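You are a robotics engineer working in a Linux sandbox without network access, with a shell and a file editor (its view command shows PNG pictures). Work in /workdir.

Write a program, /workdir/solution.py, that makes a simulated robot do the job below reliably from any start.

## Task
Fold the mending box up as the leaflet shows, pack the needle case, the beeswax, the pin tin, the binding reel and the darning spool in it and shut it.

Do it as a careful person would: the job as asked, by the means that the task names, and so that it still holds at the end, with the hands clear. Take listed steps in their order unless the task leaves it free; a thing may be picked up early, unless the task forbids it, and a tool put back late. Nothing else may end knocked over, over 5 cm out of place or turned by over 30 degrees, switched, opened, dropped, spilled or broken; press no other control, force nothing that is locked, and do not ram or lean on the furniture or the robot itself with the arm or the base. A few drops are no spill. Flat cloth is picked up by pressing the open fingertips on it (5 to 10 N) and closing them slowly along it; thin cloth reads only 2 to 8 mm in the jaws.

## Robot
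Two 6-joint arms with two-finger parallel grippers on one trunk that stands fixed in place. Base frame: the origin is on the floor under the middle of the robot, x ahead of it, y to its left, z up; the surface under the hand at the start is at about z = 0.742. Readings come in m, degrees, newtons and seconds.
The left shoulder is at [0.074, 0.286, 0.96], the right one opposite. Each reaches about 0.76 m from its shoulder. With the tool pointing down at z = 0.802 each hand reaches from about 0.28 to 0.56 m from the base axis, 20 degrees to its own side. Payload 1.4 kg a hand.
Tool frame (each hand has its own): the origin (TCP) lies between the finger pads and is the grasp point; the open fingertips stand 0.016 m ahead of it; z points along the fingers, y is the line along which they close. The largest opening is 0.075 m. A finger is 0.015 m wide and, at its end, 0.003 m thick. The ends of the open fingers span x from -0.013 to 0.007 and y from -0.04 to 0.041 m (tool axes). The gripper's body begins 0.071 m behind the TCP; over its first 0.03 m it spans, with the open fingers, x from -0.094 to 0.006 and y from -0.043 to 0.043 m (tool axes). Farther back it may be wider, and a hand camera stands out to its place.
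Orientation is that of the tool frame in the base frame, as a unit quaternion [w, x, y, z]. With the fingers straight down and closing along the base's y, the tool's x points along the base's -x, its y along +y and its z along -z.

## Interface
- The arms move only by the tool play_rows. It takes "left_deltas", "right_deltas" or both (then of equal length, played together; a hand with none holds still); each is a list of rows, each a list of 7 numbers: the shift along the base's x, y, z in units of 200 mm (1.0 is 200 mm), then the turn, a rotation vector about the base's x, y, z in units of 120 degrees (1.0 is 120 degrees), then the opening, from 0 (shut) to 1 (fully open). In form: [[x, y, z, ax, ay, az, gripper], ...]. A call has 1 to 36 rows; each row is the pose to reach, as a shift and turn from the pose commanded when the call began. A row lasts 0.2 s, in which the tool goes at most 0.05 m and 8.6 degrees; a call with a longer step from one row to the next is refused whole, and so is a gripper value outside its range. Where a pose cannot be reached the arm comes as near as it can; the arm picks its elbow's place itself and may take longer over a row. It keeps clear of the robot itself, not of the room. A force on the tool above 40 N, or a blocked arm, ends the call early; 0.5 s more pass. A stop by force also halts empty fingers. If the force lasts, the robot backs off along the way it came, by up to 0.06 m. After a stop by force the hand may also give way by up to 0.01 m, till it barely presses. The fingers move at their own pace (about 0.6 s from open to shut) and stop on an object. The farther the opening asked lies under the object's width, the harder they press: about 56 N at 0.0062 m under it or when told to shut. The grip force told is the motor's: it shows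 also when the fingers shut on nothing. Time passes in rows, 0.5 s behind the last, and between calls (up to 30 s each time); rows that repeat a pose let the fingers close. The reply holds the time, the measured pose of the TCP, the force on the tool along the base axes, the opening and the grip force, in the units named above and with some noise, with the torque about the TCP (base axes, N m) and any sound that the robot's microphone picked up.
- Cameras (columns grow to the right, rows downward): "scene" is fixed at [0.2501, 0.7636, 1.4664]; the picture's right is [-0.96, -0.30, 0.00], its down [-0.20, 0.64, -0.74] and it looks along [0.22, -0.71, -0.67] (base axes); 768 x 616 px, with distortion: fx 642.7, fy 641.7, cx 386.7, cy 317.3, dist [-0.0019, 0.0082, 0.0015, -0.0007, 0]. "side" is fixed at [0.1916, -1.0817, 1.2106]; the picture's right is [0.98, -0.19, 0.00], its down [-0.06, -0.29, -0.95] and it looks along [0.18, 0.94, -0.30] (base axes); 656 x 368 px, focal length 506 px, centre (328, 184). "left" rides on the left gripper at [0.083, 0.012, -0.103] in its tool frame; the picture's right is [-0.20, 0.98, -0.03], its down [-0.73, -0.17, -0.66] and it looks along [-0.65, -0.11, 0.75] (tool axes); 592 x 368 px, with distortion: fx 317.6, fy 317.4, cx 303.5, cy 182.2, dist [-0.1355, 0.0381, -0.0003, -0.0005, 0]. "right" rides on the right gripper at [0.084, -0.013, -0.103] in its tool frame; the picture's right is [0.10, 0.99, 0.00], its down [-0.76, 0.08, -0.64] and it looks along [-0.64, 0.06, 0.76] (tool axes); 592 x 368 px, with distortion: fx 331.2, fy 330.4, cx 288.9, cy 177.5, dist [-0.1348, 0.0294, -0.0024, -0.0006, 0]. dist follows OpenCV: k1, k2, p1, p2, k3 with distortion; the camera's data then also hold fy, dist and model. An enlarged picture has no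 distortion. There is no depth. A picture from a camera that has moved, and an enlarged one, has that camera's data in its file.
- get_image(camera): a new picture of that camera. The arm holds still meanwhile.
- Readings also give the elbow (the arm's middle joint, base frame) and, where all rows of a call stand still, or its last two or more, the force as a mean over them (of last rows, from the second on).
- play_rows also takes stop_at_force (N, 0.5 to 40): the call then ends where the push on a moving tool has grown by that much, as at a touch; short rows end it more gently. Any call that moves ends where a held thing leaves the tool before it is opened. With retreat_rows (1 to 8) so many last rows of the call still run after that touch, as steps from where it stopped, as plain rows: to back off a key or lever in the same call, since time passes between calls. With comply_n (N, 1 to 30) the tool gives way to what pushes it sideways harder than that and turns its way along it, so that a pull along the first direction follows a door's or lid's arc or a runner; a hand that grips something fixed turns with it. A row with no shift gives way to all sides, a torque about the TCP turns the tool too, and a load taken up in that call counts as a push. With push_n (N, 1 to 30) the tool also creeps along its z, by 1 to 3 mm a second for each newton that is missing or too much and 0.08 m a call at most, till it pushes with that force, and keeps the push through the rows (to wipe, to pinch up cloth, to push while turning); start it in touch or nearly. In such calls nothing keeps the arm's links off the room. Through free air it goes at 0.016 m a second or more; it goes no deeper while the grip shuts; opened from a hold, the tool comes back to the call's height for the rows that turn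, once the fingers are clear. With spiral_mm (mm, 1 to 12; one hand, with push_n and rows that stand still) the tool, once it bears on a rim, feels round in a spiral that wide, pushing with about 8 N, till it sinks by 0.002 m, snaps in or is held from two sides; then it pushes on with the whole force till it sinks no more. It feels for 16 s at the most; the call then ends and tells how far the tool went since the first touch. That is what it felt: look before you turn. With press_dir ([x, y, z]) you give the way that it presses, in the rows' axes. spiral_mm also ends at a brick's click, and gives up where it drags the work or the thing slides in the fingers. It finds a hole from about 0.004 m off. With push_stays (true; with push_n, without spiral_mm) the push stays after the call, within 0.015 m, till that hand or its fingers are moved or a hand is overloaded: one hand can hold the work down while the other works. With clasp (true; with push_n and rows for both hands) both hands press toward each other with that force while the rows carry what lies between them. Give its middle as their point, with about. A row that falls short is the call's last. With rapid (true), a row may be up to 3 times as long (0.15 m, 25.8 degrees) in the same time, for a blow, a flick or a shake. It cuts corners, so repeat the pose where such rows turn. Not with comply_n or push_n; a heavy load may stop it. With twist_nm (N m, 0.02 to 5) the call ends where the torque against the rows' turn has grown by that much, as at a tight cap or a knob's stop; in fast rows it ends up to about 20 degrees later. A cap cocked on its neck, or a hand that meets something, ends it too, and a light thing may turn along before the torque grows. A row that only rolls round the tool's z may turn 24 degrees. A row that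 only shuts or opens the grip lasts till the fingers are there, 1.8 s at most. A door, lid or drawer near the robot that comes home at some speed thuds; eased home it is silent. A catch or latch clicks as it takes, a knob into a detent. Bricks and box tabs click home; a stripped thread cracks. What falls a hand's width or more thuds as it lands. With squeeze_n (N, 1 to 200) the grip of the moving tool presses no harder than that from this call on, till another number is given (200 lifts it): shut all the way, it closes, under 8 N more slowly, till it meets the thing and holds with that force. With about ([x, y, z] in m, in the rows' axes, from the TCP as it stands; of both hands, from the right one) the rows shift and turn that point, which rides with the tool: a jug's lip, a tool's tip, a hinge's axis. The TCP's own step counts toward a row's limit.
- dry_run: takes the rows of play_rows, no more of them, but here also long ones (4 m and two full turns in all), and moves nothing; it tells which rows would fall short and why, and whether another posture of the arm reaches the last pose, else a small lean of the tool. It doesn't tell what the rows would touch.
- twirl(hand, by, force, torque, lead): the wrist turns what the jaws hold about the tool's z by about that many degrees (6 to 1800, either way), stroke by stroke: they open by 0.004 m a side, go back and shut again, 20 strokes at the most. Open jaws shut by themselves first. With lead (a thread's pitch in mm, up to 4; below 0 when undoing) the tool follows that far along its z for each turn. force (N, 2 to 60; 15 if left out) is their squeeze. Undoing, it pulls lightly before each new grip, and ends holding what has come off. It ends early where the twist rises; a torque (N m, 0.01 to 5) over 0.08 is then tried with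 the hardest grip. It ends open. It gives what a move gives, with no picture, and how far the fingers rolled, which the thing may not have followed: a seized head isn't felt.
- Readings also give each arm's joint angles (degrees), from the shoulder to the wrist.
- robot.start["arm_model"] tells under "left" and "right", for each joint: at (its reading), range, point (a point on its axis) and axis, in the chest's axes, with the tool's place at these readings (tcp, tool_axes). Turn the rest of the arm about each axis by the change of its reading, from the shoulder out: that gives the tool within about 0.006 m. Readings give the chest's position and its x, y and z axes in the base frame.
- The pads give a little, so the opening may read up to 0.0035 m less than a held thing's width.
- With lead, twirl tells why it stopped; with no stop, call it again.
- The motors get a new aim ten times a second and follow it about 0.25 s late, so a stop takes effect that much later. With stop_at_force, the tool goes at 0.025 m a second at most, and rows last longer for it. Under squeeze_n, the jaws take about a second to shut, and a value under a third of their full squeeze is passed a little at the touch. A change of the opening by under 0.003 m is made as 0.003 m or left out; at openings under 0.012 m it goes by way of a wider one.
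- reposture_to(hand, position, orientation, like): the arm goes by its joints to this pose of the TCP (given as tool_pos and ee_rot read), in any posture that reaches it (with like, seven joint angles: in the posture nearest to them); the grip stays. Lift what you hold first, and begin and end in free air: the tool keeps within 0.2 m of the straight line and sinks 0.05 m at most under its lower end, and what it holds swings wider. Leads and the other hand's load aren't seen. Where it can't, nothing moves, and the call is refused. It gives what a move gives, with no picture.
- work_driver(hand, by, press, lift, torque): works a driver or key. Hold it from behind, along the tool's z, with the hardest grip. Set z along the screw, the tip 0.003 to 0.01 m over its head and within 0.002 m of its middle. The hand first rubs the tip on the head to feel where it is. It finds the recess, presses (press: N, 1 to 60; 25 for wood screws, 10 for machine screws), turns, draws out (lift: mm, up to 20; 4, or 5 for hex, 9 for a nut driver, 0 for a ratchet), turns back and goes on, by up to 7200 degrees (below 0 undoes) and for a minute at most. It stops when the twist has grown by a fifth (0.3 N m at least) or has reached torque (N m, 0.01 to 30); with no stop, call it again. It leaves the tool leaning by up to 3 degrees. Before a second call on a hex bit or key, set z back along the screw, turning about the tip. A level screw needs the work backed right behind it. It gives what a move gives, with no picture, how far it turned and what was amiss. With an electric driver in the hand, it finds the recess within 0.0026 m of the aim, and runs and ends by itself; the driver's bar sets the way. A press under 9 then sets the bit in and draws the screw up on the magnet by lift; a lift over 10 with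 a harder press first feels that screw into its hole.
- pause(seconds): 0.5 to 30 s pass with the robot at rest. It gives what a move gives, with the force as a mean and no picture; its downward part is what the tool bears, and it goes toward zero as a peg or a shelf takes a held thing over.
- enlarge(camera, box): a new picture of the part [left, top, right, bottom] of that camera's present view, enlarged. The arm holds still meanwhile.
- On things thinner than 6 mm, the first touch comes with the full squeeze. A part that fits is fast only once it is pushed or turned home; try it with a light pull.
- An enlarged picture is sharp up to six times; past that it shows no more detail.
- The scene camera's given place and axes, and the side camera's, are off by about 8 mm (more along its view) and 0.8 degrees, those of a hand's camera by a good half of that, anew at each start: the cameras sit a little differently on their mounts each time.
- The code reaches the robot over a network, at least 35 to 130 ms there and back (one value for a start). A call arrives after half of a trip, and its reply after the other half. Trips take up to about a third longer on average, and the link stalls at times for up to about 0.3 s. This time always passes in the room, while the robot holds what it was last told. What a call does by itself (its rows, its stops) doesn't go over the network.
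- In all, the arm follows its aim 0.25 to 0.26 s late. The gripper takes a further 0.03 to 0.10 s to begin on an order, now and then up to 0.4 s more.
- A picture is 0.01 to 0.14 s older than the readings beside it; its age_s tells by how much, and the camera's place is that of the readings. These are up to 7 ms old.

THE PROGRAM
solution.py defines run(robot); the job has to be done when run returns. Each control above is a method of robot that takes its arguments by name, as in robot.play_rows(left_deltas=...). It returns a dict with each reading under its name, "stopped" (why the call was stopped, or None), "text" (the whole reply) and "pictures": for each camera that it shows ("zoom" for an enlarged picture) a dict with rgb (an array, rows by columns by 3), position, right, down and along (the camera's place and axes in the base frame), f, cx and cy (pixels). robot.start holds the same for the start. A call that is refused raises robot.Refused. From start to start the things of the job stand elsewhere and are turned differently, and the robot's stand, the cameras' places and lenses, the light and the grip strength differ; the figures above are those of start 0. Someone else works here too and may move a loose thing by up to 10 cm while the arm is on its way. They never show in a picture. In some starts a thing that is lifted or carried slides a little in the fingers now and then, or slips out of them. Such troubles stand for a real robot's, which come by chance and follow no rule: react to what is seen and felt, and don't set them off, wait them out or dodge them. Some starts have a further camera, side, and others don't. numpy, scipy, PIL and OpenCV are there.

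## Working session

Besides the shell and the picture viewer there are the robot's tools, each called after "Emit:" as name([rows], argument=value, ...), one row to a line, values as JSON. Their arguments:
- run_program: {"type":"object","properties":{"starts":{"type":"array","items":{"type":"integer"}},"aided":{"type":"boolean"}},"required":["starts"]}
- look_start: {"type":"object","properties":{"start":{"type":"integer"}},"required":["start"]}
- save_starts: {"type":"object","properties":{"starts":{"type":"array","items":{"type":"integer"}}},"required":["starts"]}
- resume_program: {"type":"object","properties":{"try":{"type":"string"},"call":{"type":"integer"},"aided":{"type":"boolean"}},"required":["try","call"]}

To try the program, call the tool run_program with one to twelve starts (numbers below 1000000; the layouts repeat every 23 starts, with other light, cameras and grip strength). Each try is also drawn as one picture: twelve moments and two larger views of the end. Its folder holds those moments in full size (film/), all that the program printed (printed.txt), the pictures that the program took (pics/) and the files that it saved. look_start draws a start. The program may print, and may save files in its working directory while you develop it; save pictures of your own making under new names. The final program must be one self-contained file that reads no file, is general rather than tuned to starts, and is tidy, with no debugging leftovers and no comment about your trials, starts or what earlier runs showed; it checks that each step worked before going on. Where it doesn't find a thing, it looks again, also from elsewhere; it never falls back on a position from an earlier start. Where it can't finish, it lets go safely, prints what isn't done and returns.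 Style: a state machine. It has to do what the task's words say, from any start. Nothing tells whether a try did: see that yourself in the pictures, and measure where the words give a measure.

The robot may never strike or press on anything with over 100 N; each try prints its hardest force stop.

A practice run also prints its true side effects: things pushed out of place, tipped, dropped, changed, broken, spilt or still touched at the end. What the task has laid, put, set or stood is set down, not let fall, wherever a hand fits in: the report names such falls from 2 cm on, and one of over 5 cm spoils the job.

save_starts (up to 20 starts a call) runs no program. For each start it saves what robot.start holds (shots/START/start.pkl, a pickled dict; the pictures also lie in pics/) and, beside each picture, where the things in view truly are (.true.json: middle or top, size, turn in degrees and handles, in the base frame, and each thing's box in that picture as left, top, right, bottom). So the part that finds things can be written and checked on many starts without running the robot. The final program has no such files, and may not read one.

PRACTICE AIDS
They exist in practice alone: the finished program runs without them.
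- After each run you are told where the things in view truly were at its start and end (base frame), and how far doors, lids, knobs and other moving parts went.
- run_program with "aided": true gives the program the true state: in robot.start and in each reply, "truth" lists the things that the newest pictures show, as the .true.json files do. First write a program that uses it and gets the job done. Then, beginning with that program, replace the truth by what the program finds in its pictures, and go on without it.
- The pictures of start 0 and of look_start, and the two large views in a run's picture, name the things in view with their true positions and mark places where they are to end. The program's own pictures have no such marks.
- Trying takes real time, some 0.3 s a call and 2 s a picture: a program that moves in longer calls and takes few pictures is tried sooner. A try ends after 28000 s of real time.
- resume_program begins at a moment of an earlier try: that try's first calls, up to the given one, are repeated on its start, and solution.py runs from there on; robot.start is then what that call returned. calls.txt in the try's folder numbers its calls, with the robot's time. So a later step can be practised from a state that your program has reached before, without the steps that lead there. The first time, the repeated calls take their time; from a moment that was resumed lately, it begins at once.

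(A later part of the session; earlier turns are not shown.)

```bash
cd /workdir && wc -l src/*.py && cat build.sh && ls
```

```text
   278 src/arm.py
    97 src/base.py
   119 src/bench.py
   143 src/carton.py
    92 src/debug.py
   277 src/hands.py
   173 src/job.py
     1 src/k.py
    26 src/p.py
   164 src/plan.py
     3 src/r.py
   152 src/things.py
   233 src/track.py
    43 src/vision.py
   232 src/watch.py
   350 src/ways.py
    46 src/x.py
  2429 total
#!/bin/bash
# dev build; extra modules (e.g. r) are appended
cd /workdir/src; cat $(for m in base carton vision track things arm bench watch ways plan hands job debug "$@"; do echo $m.py; done) > ../solution.py; python3 -m py_compile ../solution.py
__pycache__
_t.py
ba.py
build.sh
data.py
dev.py
dry.py
dryall.sh
ed.py
feas.py
feas2.py
flat.py
kfit.py
kfit2.py
kfit3.py
kp.py
last.sh
lg.sh
mk.sh
mock.py
mont.py
old
pics
plot.py
py.sh
rect.py
runs
shots
solution.py
src
start0
t1.py
t2.py
t3.py
t4.py
t5.py
t6.py
t7.py
top.py
tr.py
why.py
```

```bash
cd /workdir && cat src/job.py
```

```text
# ---------------------------------------------------------------------------------------------
# The job, as a state machine. After every action the next state is read from what was seen.
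# ---------------------------------------------------------------------------------------------

POSTURES = [dict(tilt=tilt, bearing=bearing, roll=roll, follow=follow) for tilt, step in ((0, 360), (20, 60), (40, 45))
            for bearing in range(0, 360, step) for roll in range(0, 360, 45) for follow in (0, 0.7)]
State = namedtuple('State', 'task due action tries')


class Job(Hands):
    def __init__(self, robot):
        super().__init__(robot)
        self.ready, self.upset = False, False
        self.squared, self.packed, self.bends, self.tries = set(), set(), {}, Counter()

    def states(self):
        """The states in the leaflet's order: the task, whether it is still due, its action, and how often that may run."""
        def open_tray(due):
            return lambda: not self.box.locked and due()

        return [State('clear the hands', lambda: self.upset, self.recover, 30),
                State('find the box', lambda: not self.ready, self.prepare, 3),
                State('raise the side walls', open_tray(lambda: self.under(70, SIDES)), self.raise_side, 16),
                State('fold in the ears', open_tray(lambda: self.box['front'] < 40 and self.under(80, EARS)), self.fold_ear, 14),
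                State('raise the front wall', open_tray(lambda: self.under(14, ['front'])), lambda: self.rock('front', 65, 0), 5),
                State('square the side walls', open_tray(lambda: set(SIDES) - self.squared), self.square_side, 14),
                State('lock the front wall', lambda: not self.box.locked, self.roll_front, 6),
                State('press the tabs home', lambda: self.clicks < 2 and self.tries['press the tabs home'] < 4, self.seat_tabs, 4),
                State('raise the back wall', lambda: self.under(22, ['back']), lambda: self.rock('back', 90, 10), 5),
                State('fold the wings and the flap', lambda: not self.lid_down() and self.under(82, WINGS) + self.under(42, ['flap']), self.fold_edge, 14),
                State('pack the items', lambda: len(self.packed) < len(KINDS), self.pack, 20),
                State('shut the lid', lambda: self.box['back'] + self.box['lid'] < 176, self.shut, 5)]

    def run(self):
        """Go from state to state till nothing is due, or a state has had its tries or runs into the same trouble again and again."""
        troubles = Counter()
        while state := next((state for state in self.states() if state.due()), None):
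            if self.tries[state.task] == state.tries or max(troubles.values(), default=0) > 4:
                break
            if self.ready and not self.tries[state.task]: save(self, state.task.split()[0] + '_' + state.task.split()[2])  #D
            self.tries[state.task] += 1
            try:
                state.action()
            except Exception as trouble:
                log('STUCK', state.task, trouble if isinstance(trouble, Stuck) else __import__('traceback').format_exc()); save(self, 'stuck%d' % SPY.n)  #D
                troubles[state.task, str(trouble)] += 1
                self.upset = True
        with suppress(Stuck, self.robot.Refused):
            self.let_go()
        final(self)  #D
        if state:
            print('Not done: %s.' % ', '.join(state.task for state in self.states()[1:] if state.due()))
            print(*('Trouble in trying to %s: %s.' % pair for pair in troubles), sep='\n')
        else:
            print('The box is folded, packed and shut.')

    def under(self, angle, creases):
        return [name for name in creases if self.box[name] < angle]

    def lid_down(self):
        return self.box['back'] + self.box['lid'] > 135

    def overbend(self, crease, usual, wanted):
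        """How far to bend a crease: farther than last time by as much as it then sprang back too far."""
        return min(max(usual, self.bends[crease] + min(wanted - self.box[crease], 10)), usual + 20) if crease in self.bends else usual

    def bend(self, steps):
        plan = self.work(steps)
        self.bends[plan.step.worked[0]] = plan.option.get('angle', 0)

    def recover(self):
        self.let_go()
        if self.ready:
            self.survey(*self.worked)
        self.upset = False

    def prepare(self):
        self.find_blank()
        self.map_ground([self.fixed_shot(min(self.fixed))])
        shots = [shot for arm in self.arms for shot in self.calibrate(arm)]
        for y in (0.35, 0.1, -0.1):
            shots += self.view_from(vec(0.42, y, self.table), 0.42)
        self.park(*self.arms)
        self.refind_blank()
        self.map_ground(shots + [self.fixed_shot(min(self.fixed))])
        self.seek_items(KINDS)
        self.ground.mark_board(self.items.values())
        show_ground(self, shots)  #D
        self.ready = True

    def raise_side(self):
        """A flat side wall gives no hold; so one of its ears is lifted first, and the wall swung up by that in two goes."""
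        steps = []
        for side in self.under(70, SIDES):
            ears = ['ear' + side[-1], 'rear' + side[-1]]
            if self.box[side] < 25 and len(self.under(18, ears)) == 2:
                steps += [Step(ear_lift, choices(ear=[ear], flip=FLIPS, follow=[0.35]), [ear], pin=(20, FLOOR)) for ear in ears]
            else:
                ear = max(ears, key=self.box.angles.get)
                angle, backward, dwell = (85, 0, 0) if self.box[side] < 25 else (152, 12, 10)
                options = choices(ear=[ear], twist=(0, 12, 24, 36), skew=range(-50, 71, 15), flip=FLIPS, angle=[angle], backward=[backward])
                steps.append(Step(side_fold, options, [side, ear], dwell))
        self.work(steps)

    def fold_ear(self):
        self.bend([Step(ear_fold, [dict(posture, ear=ear, angle=self.overbend(ear, 153, 89)) for posture in POSTURES], [ear], 8, (12, FLOOR))
                   for ear in self.under(80, EARS)])
        self.squared.clear()

    def rock(self, crease, angle, dwell):
        self.work([Step(rocking, choices(crease=[crease], side=SIDES, skew=(0, 10, 20, 30, 38, 46), flip=FLIPS, angle=[angle]), [crease], dwell)])

    def square_side(self):
        steps = [carry_step([side], [], [95 - self.box[side]], worked=[side], dwell=5) for side in SIDES if side not in self.squared]
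        self.squared.update(self.work(steps).step.worked)

    def roll_front(self):
        """The narrow top cannot be told from the inner wall by sight, but it is always the first to bend."""
        curl = self.box['top'] + self.box['inner']
        top = min(0.9 * curl, 56)
        self.box = self.box.bent(top=top, inner=curl - top)
        self.squared, self.clicks = set(), 0
        options = choices(x=(-30, 0, 30), skew=(-40, -20, 0, 20, 40), flip=FLIPS, tilt=(20, 30, 40))
        self.work([Step(rolling, options, ['front', 'inner'], pin=(25, list(itertools.product((-50, -25, 0, 25, 50), (10, 35)))))])

    def seat_tabs(self):
        x, force = [(0, 22), (50, 26), (-50, 26), (0, 30)][self.tries['press the tabs home'] - 1]
        self.work([Step(seating, choices(x=[x], force=[force], skew=(-20, 0, 20), roll=range(0, 360, 30)), ['front'])])

    def fold_edge(self):
        """Wings take two goes, as the wrist cannot turn far enough for one."""
        bends = [('flap', self.overbend('flap', 108, 52), 0)] if self.box['flap'] < 42 else []
        bends += [(wing, 100, 0) if self.box[wing] < 30 else (wing, self.overbend(wing, 150, 89), 10) for wing in self.under(82, WINGS)]
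        self.bend([Step(edge_fold, choices(panel=[panel], along=(-40, 40), skew=range(-60, 61, 15), flip=FLIPS, twist=(0, 18, 35),
                                           sink=(0, 20, 40) if panel == 'flap' else (0, 25), angle=[angle]), [panel], dwell) for panel, angle, dwell in bends])

    def pack(self):
        """Pack the item that is hardest to reach; after the last one, see that all lie where the lid can shut over them."""
        self.worked, left = (), [name for name in KINDS if name not in self.packed]
        found = set(left) - set(self.seek_items(left))
        if not found:
            raise Stuck('the %s is nowhere to be seen' % left[0])
        name = max(sorted(found), key=lambda name: min(np.linalg.norm(self.items[name].T[:3, 3] - arm.base) for arm in self.arms))
        self.transfer(name)
        self.packed.add(name)
        if len(self.packed) == len(KINDS):
            unseen = self.spot_items(KINDS, self.view_from(self.box.at(0, 0), 0.26))
            if unseen:
                self.seek_items(unseen)
            self.packed = {name for name, item in self.items.items() if stowed(self.box, item)}
            self.survey()

    def shut(self):
        def team_at(*terms):
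            if self.box not in stocks:
                stocks[self.box] = [Repertoire(self.box, step) for step in steps]
            return self.duet(stocks[self.box][0], stocks[self.box][1:], *terms)

        stocks, skews = {}, range(-45, 46, 15)
        steps = [Step(lid_push, choices(x=(-30, 0, 30), tilt=(30, 40, 52), bearing=range(120, 241, 20), roll=(-30, 0, 30, 150, 180, 210))),
                 Step(steadying, choices(depth=(8, 10, 13), skew=skews, flip=FLIPS)), Step(tucking, choices(x=(-25, 0, 25), skew=skews, flip=FLIPS))]
        push, hold, tuck = self.arrange(team_at)
        self.worked = ('back', 'lid', 'flap')
        self.lower_lid(push, hold)
        self.tuck_flap(push, tuck)
        self.survey('back', 'lid')


def run(robot):
    robot = spy(robot)  #D
    Job(robot).run()
```

```bash
cd /workdir && cat src/hands.py src/plan.py
```

```text
# ---------------------------------------------------------------------------------------------
# Carrying out the steps
# ---------------------------------------------------------------------------------------------

# worked: the creases that it bends. dwell: seconds to hold the bend. pin: the other hand's force, and where it may press.
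Step = namedtuple('Step', 'script options worked dwell pin', defaults=((), 0, None))
FLIPS = (1, -1)
WIDTHS = dict(grip=(1, 13), press=(1, 28), nip=(24, 43))
FLOOR = list(itertools.product((-60, 0, 60), (-45, 0, 45)))
SLOTS = [(0, 2), (-46, -27), (46, -27), (-46, 31), (46, 31)]


def carry_step(panels, route, twists=(0,), **more):
    return Step(carrying, choices(panel=panels, along=(-40, 0, 40), twist=twists, skew=(-45, -20, 0, 20, 45), flip=FLIPS, route=[route]), **more)


class Hands(Planner):
    def __init__(self, robot):
        super().__init__(robot)
        self.worked = ()

    def way(self, plan):
        return plan.step.script(self.box, **plan.option)[0]

    def arrange(self, team_at):
        """The plans that `team_at` gives, after sliding the carton to where it gives good ones if need be."""
        for moves in range(7):
            team = team_at(np.eye(4), -1, 9)
            if worth(team) > (0.3 if moves == 0 else 0.15 - 0.15 * moves):
                return team
            plan = self.slide_plan(team_at, True) or not self.box.locked and self.slide_plan(team_at, False)
            if not plan:
                break
            self.perform(plan)
        if plan or not team:
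            raise Stuck('the box does not get to where the hands can work on it')
        return team

    def slide_plan(self, team_at, turning):
        """A plan for sliding the carton as far toward a better place as one hold allows, or None. It takes a grip to turn it."""
        def steps(route):
            if turning:
                return carry_step(walls, route), Step(towing, choices(ear=ears, tilt=(0, -20, 20), flip=FLIPS, route=[route]))
            return Step(dragging, choices(spot=FLOOR[::2], tilt=(10, 35), bearing=range(0, 360, 90), roll=range(0, 360, 90), route=[route])),

        box = self.box
        walls = [side for side in SIDES if box[side] > 30] + ['front'] * box.locked
        ears = [ear for ear in EARS if 18 < box[ear] < 50 and box[PANELS[ear]['parent']] < 6]
        route = self.better_place(team_at, turning) if walls or ears or not turning else []
        for least, length in itertools.product((0.3, -0.3), range(len(route), 0, -1)):
            for step in steps(route[:length]):
                plan = self.plan(Repertoire(box, step), least=least)
                if plan:
                    return plan

    def work(self, steps):
        """Do whichever of these steps comes easiest."""
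        def team_at(*terms):
            if self.box not in stocks:
                stocks[self.box] = [Repertoire(self.box, step) for step in steps]
            return best_team([self.plan(stock, *terms)] for stock in stocks[self.box])

        stocks = {}
        plan, = self.arrange(team_at)
        self.perform(plan)
        return plan

    def approach(self, plan):
        """Bring the hand to its first station, and give its way for the carton as it is seen from there."""
        log('==', plan.step.script.__name__, plan.arm.side, *['%s=%s' % kv for kv in plan.option.items() if kv[0] not in ('route', 'item', 'others')], plan.merit)  #D
        first = self.way(plan)[0]
        self.travel(plan.arm, plan.arm.reach(first.T), first.gap)
        self.glance(plan.arm)
        return self.way(plan)

    def go(self, arm, way, *phases, speed=0.06, **options):
        self.follow({arm: [(s.T, s.gap, s.push) for s in way if s.phase in phases]}, speed, **options)

    def bear(self, arm, stations):
        """Push through the stations, with as much force as it takes to keep up with them."""
        extra = 0
        for s in stations:
            usual, way = np.linalg.norm(s.push), unit(s.push)
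            for _ in range(4):
                force = usual + np.clip(extra, -usual, 5)
                self.move(arm, shifted(s.T, GIVE * force * way), gap=s.gap, push=force * way, speed=0.04)
                lag = apply(arm.aim, TIP) - arm.tip
                extra = force - usual + 230 * lag @ way
                if lag @ way < 3 * MM or force == usual + 5:
                    break
            trace(self, arm, s)  #D
            if lag @ way > 3 * MM and np.linalg.norm(lag) > 0.018:
                raise Stuck('the card is jammed')

    def lock(self, arm, stations):
        """Work the pinched double wall shut over the floor, then drag it down until its tabs click. The other hand holds against it."""
        def strain(s):
            counter = pinning - 0.5 * s.push * (1, 1, 0)
            self.follow({arm: [(shifted(s.T, GIVE * s.push), s.gap, s.push)], other: [(other.aim, 0.0, counter)]})
            self.take(self.robot.pause(seconds=0.8))

        other = self.other(arm)
        pinning = other.push
        for down in (2, -10, 12, -10, 12, 0):
            strain(stations[0]._replace(gap=0.0, push=self.box.along(0, -15, -down)))
            if arm.width < 0.011:
                break
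        if not 0.006 < arm.width < 0.011:
            raise Stuck('the double wall does not close')
        for s in stations:
            if self.clicks < 2:
                strain(s)
                trace(self, arm, s)  #D
        strain(stations[0]._replace(push=np.zeros(3)))

    def perform(self, plan):
        """Carry out a plan for one hand, and see what has come of it."""
        arm, other, step = plan.arm, self.other(plan.arm), plan.step
        self.park(arm if step.pin else other)
        if step.pin:
            self.travel(other, other.reach(shifted(plan.pin, 0.04 * UP)), 0.0)
            self.move(other, shifted(plan.pin, 0.004 * UP), speed=0.05)
            self.move(other, push=-step.pin[0] * UP)
        way, self.worked = self.approach(plan), step.worked
        try:
            for phase in dict.fromkeys(s.phase for s in way[1:]):
                part = [s for s in way if s.phase == phase]
                if phase in ('bend', 'raise', 'roll') and part[0].push.any():
                    self.bear(arm, part)
                elif phase == 'nip':
                    self.move(arm, gap=0.0, squeeze_n=6)
                    self.take(self.robot.pause(seconds=1))
                elif phase == 'tow':
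                    self.move(arm, *[s.T for s in part], speed=0.06)
                elif phase == 'lock':
                    self.lock(arm, part)
                else:
                    self.go(arm, way, phase, speed=0.03 if phase in ('meet', 'grip', 'press') else 0.06, squeeze_n=6 if step.script is towing and phase != 'leave' else 200)
                    if phase in ('grip', 'bend', 'lift', 'press'): trace(self, arm, part[-1])  #D
                if phase == 'near':
                    self.settle(arm)
                if phase == 'drag':
                    self.settle(arm, within=3 * MM, free={arm: np.eye(3)[:2]})
                if phase in WIDTHS and not WIDTHS[phase][0] < arm.width / MM < WIDTHS[phase][1]:
                    raise Stuck('the fingers missed the card')
                if phase in ('bend', 'carry') and step.dwell:
                    self.take(self.robot.pause(seconds=step.dwell))
        finally:
            reached = min(reversed(part), key=lambda s: np.dot(apart(s.T, arm.T), (1, 0.1))).box
            self.adopt(reached if step.script in (carrying, towing, dragging) else reached.placed(self.box.T))
        if step.pin:
            self.park(arm)
            self.move(other)
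            self.move(other, shifted(other.aim, 0.04 * UP))
        self.survey(*step.worked)

    def let_go(self):
        """Put back whatever is held, and take both hands away from the work; one that pins the carton goes last."""
        if self.source and self.source[0].width > 0.012:
            arm, way = self.source
            self.travel(arm, arm.reach(way[0].T))
            self.move(arm, way[2].T)
        self.source = None
        for arm in sorted(self.arms, key=lambda arm: -arm.push[2]):
            if self.clearances(arm, arm.q[None], arm.width).min() < 0.03:
                gap = min(arm.width + 0.016, OPEN) if arm.gap < arm.width - MM else arm.gap
                with suppress(Stuck):
                    self.play({arm: [(arm.q, gap, np.zeros(3))]}, 0.05, squeeze_n=200)
                ways = [np.clip(arm.reach(shifted(backed(arm.T, back), (ahead, 0, up))), arm.low, arm.high)
                        for back, ahead, up in ((0.055, 0, 0), (0.035, 0, 0.025), (0, 0, 0.055), (0, 0.03, 0.055))]
                room = [np.minimum(self.clearances(arm, np.linspace(arm.q, q, 8), gap), 0.01).sum() for q in ways]
                self.play({arm: [(ways[np.argmax(room)], gap, np.zeros(3))]}, 0.07)
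            self.park(arm)

    def transfer(self, name):
        """Take an item from wherever it is and set it down in the carton."""
        def team_at(*terms):
            if self.box not in stocks:
                stocks[self.box] = []
                for tilt, yaws in itertools.product((0, 15, -15, 30, -30, 42, -42), [range(0, 360, 15)] if item.round else [(0, 180), (90, 270)]):
                    pick = Repertoire(self.box, Step(picking, choices(item=[item], yaw=yaws, tilt=[tilt], play=(18, 10), others=[others()])))
                    picks = list(filter(None, (self.plan(pick, arms=[arm]) for arm in self.arms)))
                    options = choices(item=[item], yaw=yaws[:1], tilt=[tilt], slot=SLOTS, turn=range(0, 360, 30), others=[others()])
                    stocks[self.box] += itertools.product(picks, [Repertoire(self.box, Step(stowing, options))] if picks else [])
            return best_team([pick, self.plan(stock, *terms, arms=[pick.arm])] for pick, stock in stocks[self.box] if pick.merit > terms[1])

        def others():
            return [other for other in self.items.values() if other.name != name]

        item, stocks = self.items[name], {}
        self.mind(but=name)
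        pick, stow = self.arrange(team_at)
        arm, way = pick.arm, self.way(pick)
        log('== pack', name, arm.side, *['%s=%s' % kv for p in (pick, stow) for kv in p.option.items() if kv[0] not in ('item', 'others')], pick.merit, stow.merit)  #D
        self.park(self.other(arm))
        self.travel(arm, arm.reach(way[0].T), way[0].gap)
        shot = self.hand_shot(arm)
        unseen = self.spot_items([name], [shot]) and self.spot_items([name], self.views_of(item.T[None, :3, 3], 0.11))
        self.mind(but=name)
        seen = self.items[name]
        turn = wrap(2 * (heading(seen.T) - heading(item.T))) / 2
        if unseen and shot.shows(item.balls[:, :3], shot.T).mean() > 0.9 or apart(seen.T, item.T)[0] > 0.012 or abs(turn) > 15 * DEG and not item.round:
            raise Stuck('the %s has been moved' % name)
        seen = seen.placed(pose(rot(UP * turn * (not item.round)) @ item.T[:3, :3], (*seen.T[:2, 3], item.T[2, 3])))
        way = picking(self.box, **{**pick.option, 'item': seen})[0]
        self.go(arm, way, 'near')
        self.settle(arm)
        self.go(arm, way, 'meet', speed=0.04)
        self.settle(arm, within=1.5 * MM)
        self.move(arm, gap=0.0, squeeze_n=14)
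        self.take(self.robot.pause(seconds=1))
        log('  grip', arm.width / MM, seen.size / MM)  #D
        if arm.width < 0.012:
            raise Stuck('the fingers missed the %s' % name)
        self.source = arm, way
        self.go(arm, way, 'lift')
        self.travel(arm, arm.reach(self.way(stow)[0].T), margin=0.02)
        self.glance()
        over, near, down, _ = self.way(stow)
        self.move(arm, over.T, near.T, speed=0.06)
        self.settle(arm)
        self.move(arm, shifted(down.T, -3 * MM * UP), speed=0.03)
        if arm.width < 0.012:
            raise Stuck('the %s has slipped out' % name)
        self.source = None
        self.move(arm, gap=arm.width + 9 * MM, speed=0.01)
        self.items[name] = item.placed(self.box.T @ pose(rot(UP * stow.option['turn'] * DEG), vec(*stow.option['slot'], 1.5) * MM))
        self.move(arm, over.T, speed=0.06, squeeze_n=200)
        self.mind()

    def lower_lid(self, push, hold):
        """One hand steadies the tray while the other brings the lid over until its wings are between the walls."""
        self.park(push.arm)
        steady = self.approach(hold)
        self.go(hold.arm, steady, 'near')
        self.settle(hold.arm)
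        self.go(hold.arm, steady, 'meet', 'hold', speed=0.03)
        way = self.approach(push)
        self.go(push.arm, way, 'near')
        self.settle(push.arm)
        self.bear(push.arm, [s for s in way if s.phase == 'raise'])
        self.bear(push.arm, [s for s in way if s.phase == 'lower'])
        self.go(hold.arm, steady, 'leave', speed=0.03)
        self.box = self.box.bent(back=90, lid=58)

    def tuck_flap(self, push, tuck):
        """The second hand takes over the lid, and tucks the flap in while the first stands behind the carton."""
        one, two = push.arm, tuck.arm
        result = find_carton(self.box, self.views_of(self.box.outline(), 0.02) + [self.hand_shot(two)], 0.016, 6, ['lid'])
        check_box(self, result, [], self.box, 'lowered', [])  #D
        if share(result.found)[0] > 50 and share(result.found)[1] > 0.5:
            self.adopt(self.box.placed(result.box.T))
        two.bias = np.zeros(3)
        way, behind = self.approach(tuck), self.way(push)
        self.go(two, way, 'near')
        self.settle(two)
        self.go(two, way, 'hold', speed=0.03)
        self.go(one, behind, 'round')
        self.settle(one)
        brace, = (s.T for s in behind if s.phase == 'brace')
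        self.move(one, brace, speed=0.03)
        back, unloaded = self.box.along(0, 1), (one.bias, two.bias)
        for s in way:
            if s.phase == 'free':
                one.bias, two.bias = unloaded
            if s.phase in ('tuck', 'free', 'shut', 'press'):
                counter = -back * max(s.push @ back, 0)
                self.follow({two: [(shifted(s.T, GIVE * s.push), s.gap, s.push)], one: [(shifted(brace, GIVE * counter), 0.0, counter)]}, 0.03)
                if s.phase == 'tuck':
                    self.settle(one, two, within=1.5 * MM, free={one: [back], two: [back, UP]})
                trace(self, two, s)  #D
        self.take(self.robot.pause(seconds=8))
        self.go(one, behind, 'leave')
        self.go(two, way, 'ease', 'leave')
        self.box = self.box.bent(back=88, lid=93, flap=86)


class Repertoire:
    """All the ways of one step, as arrays, with what each leaves between the hand and the carton."""

    def __init__(self, box, step):
        made = [(option, *step.script(box, **option)) for option in step.options]
        made = [m for m in made if m[2] < 1]
        self.box, self.step, self.options, self.cost = box, step, [m[0] for m in made], np.array([m[2] for m in made])
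        self.ways = [m[1] for m in made]
        self.T, self.gap, self.push = (np.array([[getattr(s, field) for s in way] for way in self.ways]) for field in ('T', 'gap', 'push'))
        self.known = {}

    def hand_ease(self, arm, k):
        """1 or more where the hand has ample room beside the carton and over the table; 0 where it has none."""
        if (arm, k) not in self.known:
            B = arm.hand_balls(self.T[k], self.gap[k])
            gaps = panel_gaps(np.array([s.box.stack for s in self.ways[k]]), B)
            gaps[:, :FINGERS] += np.array([[name in s.touch for name in NAMES] for s in self.ways[k]])[:, None]
            gaps = np.minimum(gaps.min(2), B[..., 2] - B[..., 3] - self.box.T[2, 3] + (np.arange(B.shape[1]) < PADS) * 0.008)
            self.known[arm, k] = min(gaps[:, :PADS].min() / 0.003, gaps[:, PADS:].min() / 0.012)
        return self.known[arm, k]

    def raised(self, k):
        """Where the carton's edges swing up high in one of the ways."""
        if k not in self.known:
            P = np.array([s.box.outline()[::5] for s in self.ways[k]])
            self.known[k] = P[P[..., 2] > np.maximum(P[0, :, 2] + 0.01, self.box.T[2, 3] + 0.05)]
        return self.known[k]


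PLACES = np.moveaxis(np.mgrid[0.22:0.55:0.02, 0:0.45:0.02, -217.5:76:7.5], 0, -1)
Plan = namedtuple('Plan', 'merit arm step option pin swept')


class Planner(Watcher):
    """Chooses an arm and a way for a step, and a place where the other hand can hold the carton down meanwhile."""

    def offers(self, stock, M, arm, least):
        """The ways that an arm can take with the carton moved by M, the likeliest first."""
        reached = arm.reach(M @ stock.T)
        leaned = reached + arm.lean(reached, stock.push @ M[:3, :3].T)
        eases = np.minimum(np.minimum(arm.spare(reached), arm.spare(leaned)).min(1) / (10 * DEG), 1)
        smooth = np.abs(np.diff(reached, axis=1)).max((1, 2)) < 70 * DEG
        for k in sorted(np.where((eases > 0.25) & smooth)[0], key=lambda k: stock.cost[k] - eases[k]):
            bound, ease, Q, sent = eases[k] - stock.cost[k], eases[k], reached[k], leaned[k]
            if bound < least:
                return
            ease = min(ease, stock.hand_ease(arm, k), 1)
            if ease > max(0.25, least + stock.cost[k]):
                B = np.array([arm.balls(q, stock.gap[k]) for q in (Q, sent)])
                links, P = B[0, :, :LINKS], apply(M, stock.raised(k))
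                low = min(panel_gaps(M @ np.array([s.box.stack for s in stock.ways[k]]), links).min(), (links[..., 2] - links[..., 3]).min() - self.table)
                swing = np.minimum(P[:, 0] - 0.14, lookup(self.ground.tall, P)).min(initial=1)
                ease = min(ease, min(self.room(arm, B[0]).min() - 0.01, self.own_room(arm, B[1]).min() - 0.01, low, swing) / 0.02)
                if ease > max(0.25, least + stock.cost[k]):
                    yield bound, ease, k, np.concatenate(B)

    def pins(self, arm, box, force, spots):
        """Postures in which shut fingertips can press the carton down, the room they have, and their balls."""
        rows = np.array(list(itertools.product(range(len(spots)), (0, 20, 35, 50), (-35, 0, 35), (-100, -50, 0, 50, 100))))
        P = apply(box.T, np.c_[spots, np.full(len(spots), 1.5)] * MM)[rows[:, 0]]
        yaw = np.arctan2(*(P - arm.base)[:, 1::-1].T)
        T = arm.chain(np.c_[-arm.mirror * yaw, 0 * yaw, 0 * yaw, (rows[:, 1:] * (-1, 1, 1) + (180, 90, 0)) * DEG])[0]
        T[:, :3, 3] = P - T[:, :3, :3] @ TIP - UP * ((blade(np.eye(4), 0) - TIP) @ T[:, 2, :3].T).min(0)[:, None]
        Q, above = arm.reach(T), arm.reach(pose(p=0.04 * UP) @ T)
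        sent = Q + arm.lean(Q, -force * UP)
        ease = np.min([arm.spare(q) for q in (Q, sent, above)] + [MOST_LEAN - np.abs(sent - Q).max(1)], 0) / (10 * DEG)
        T, Q, sent, ease = (a[ease > 0.25] for a in (T, Q, sent, ease))
        B = np.stack([arm.balls(Q, 0.0), arm.balls(sent, 0.0)], 1)
        if len(B):
            gaps = panel_gaps(box.stack, B[:, 0])
            gaps[:, LINKS:LINKS + PADS, 0] = 1
            room = np.minimum(self.room(arm, B[:, 0]), self.own_room(arm, B[:, 1]))
            ease = np.min([ease, (room - 0.01) / 0.02, gaps.min((1, 2)) / 0.016 - 0.15, 1.3 * -T[:, 2, 2] - 0.2], 0)
        best = np.argsort(-ease)[:(ease > 0.25).sum()]
        return T[best], ease[best], B[best]

    def plan(self, stock, M=np.eye(4), least=-1.0, enough=9.0, arms=None, avoid=None):
        """The best plan, or None. Its merit is over `least`; the search ends at one that has `enough`."""
        best = None
        for arm in (arms or self.arms) if stock.ways else ():
            pins = None
            for bound, ease, k, B in itertools.islice(self.offers(stock, M, arm, least), 8 if stock.step.pin else None):
                if best and best.merit >= min(bound, enough):
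                    break
                pin, swept = None, bulk(B[::2]).reshape(-1, 4)
                if avoid is not None:
                    ease = min(ease, (ball_gap(swept, avoid) - 0.008) / 0.025)
                if stock.step.pin:
                    pins = T, pin_ease, P = pins or self.pins(self.other(arm), stock.box.placed(M @ stock.box.T), *stock.step.pin)
                    between = ball_gap(bulk(P).reshape(len(P), -1, 4), swept) if len(T) else -np.ones(1)
                    if between.max() < -0.06:
                        break
                    likely = np.argsort(-np.minimum(pin_ease, between / 0.03))[:4]
                    both = np.minimum(pin_ease[likely], (ball_gap(P[likely], B.reshape(-1, 4)).min(1) - 0.012) / 0.025)
                    ease, pin = min(ease, both.max()), T[likely[both.argmax()]]
                if ease > 0.25 and ease - stock.cost[k] > least:
                    least = ease - stock.cost[k]
                    best = Plan(least, arm, stock.step, stock.options[k], pin, swept)
        return best

    def duet(self, lead, seconds, *terms):
        """Plans for one arm to take the lead, and the other one the rest while it keeps clear of the first; or None."""
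        firsts = filter(None, (self.plan(lead, *terms, arms=[arm]) for arm in self.arms))
        return best_team([first] + [self.plan(stock, *terms, arms=[self.other(first.arm)], avoid=first.swept) for stock in seconds] for first in firsts)

    def elbow_room(self, places):
        """For each place, how far the carton would be from what stands about, and its tray from the table's edge."""
        def spread(local):
            x, y = level_axes(places[..., 2] * DEG)
            return places[..., None, :] * (1, 1, 0) + local[:, :1] * x[..., None, :] + local[:, 1:2] * y[..., None, :]

        local = apply(inv(self.box.T), self.box.outline()[::5])
        P, loose = spread(local), [np.linalg.norm(CELLS - item.T[:2, 3], axis=2) - 0.03 for item in self.loose_items()]
        tiers = np.minimum.accumulate([self.ground.tall - 0.01, np.min([self.ground.tall] + loose, 0), self.ground.board])
        about = np.select([local[:, 2] > 0.055, local[:, 2] > 0.02], [lookup(tier, P) for tier in tiers[:2]], lookup(tiers[2], P))
        room = np.minimum(about, P[..., 0] - np.where(local[:, 2] > 0.03, 0.14, 0.08)).min(-1)
        return np.minimum(room, lookup(self.ground.edge, spread(np.array(mirrored((0.07, -0.1), (0.07, 0.1))))).min(-1) + 0.02)

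    def better_place(self, team_at, turning):
        """A route for the carton to a place where the work is easy. `team_at(M, least, enough)` gives the plans for it moved by M."""
        here = vec(*self.box.T[:2, 3], wrap(heading(self.box.T) + 1.2) / DEG - 1.2 / DEG)
        node = start = np.unravel_index(np.linalg.norm((PLACES - here) / (0.02, 0.02, 7.5), axis=3).argmin(), PLACES.shape[:3])
        places = PLACES + (here - PLACES[start]) * (0, 0, 1)
        room = np.where(turning | (np.arange(places.shape[2]) == start[2]), self.elbow_room(places), -1)
        toll = np.maximum(0.025 - room, 0) ** 2 * 8000
        effort, hop = np.full(room.shape, 1e6), np.linalg.norm(np.mgrid[-1:2, -1:2, -1:2], axis=0)
        effort[start] = 0
        for _ in range(70):
            effort = np.minimum(effort, ndimage.grey_erosion(effort, structure=-hop, mode='nearest') + toll)
        best, likely = -0.8, np.argwhere((room > 0.018) & (np.indices(room.shape)[:2] % (1 + turning) == 0).all(0))
        for k in sorted(map(tuple, likely), key=lambda k: effort[k]):
            least, merit = max(best + 0.015 * effort[k] + 0.05, -0.1), 0.7
            for turn in (0, -4, 4):
                team = least < merit and team_at(self.place(places[k] + (0, 0, turn)) @ inv(self.box.T), least, merit)
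                merit = min(merit, worth(team))
            if merit > least:
                best, node = merit - 0.015 * effort[k], k
        log('place', places[node], best, effort[node], room[node])  #D
        route = []
        while node != start:
            route.append(places[node])
            around = [tuple(np.clip(np.add(node, d), 0, np.subtract(room.shape, 1))) for d in itertools.product((-1, 0, 1), repeat=3)]
            node = min((k for k in around if k != node), key=lambda k: effort[k] + math.dist(k, node))
        route = np.array([here] + route[::-1])
        route[1:-1] = (route[:-2] + route[1:-1] + route[2:]) / 3
        return [self.place(p) for p in route[:0:-2][::-1]]

    def place(self, where):
        return pose(rot(UP * where[2] * DEG), (*where[:2], self.table + THICK / 2))


def worth(team):
    return min(plan.merit for plan in team) if team and all(team) else -9


def best_team(teams):
    return max((team for team in teams if worth(team) > -9), key=worth, default=None)


def bulk(B):
    """The few balls that make up most of an arm."""
    return B[..., np.r_[5:LINKS, LINKS + PADS:B.shape[-2]:4, LINKS, -7, -6], :]
```

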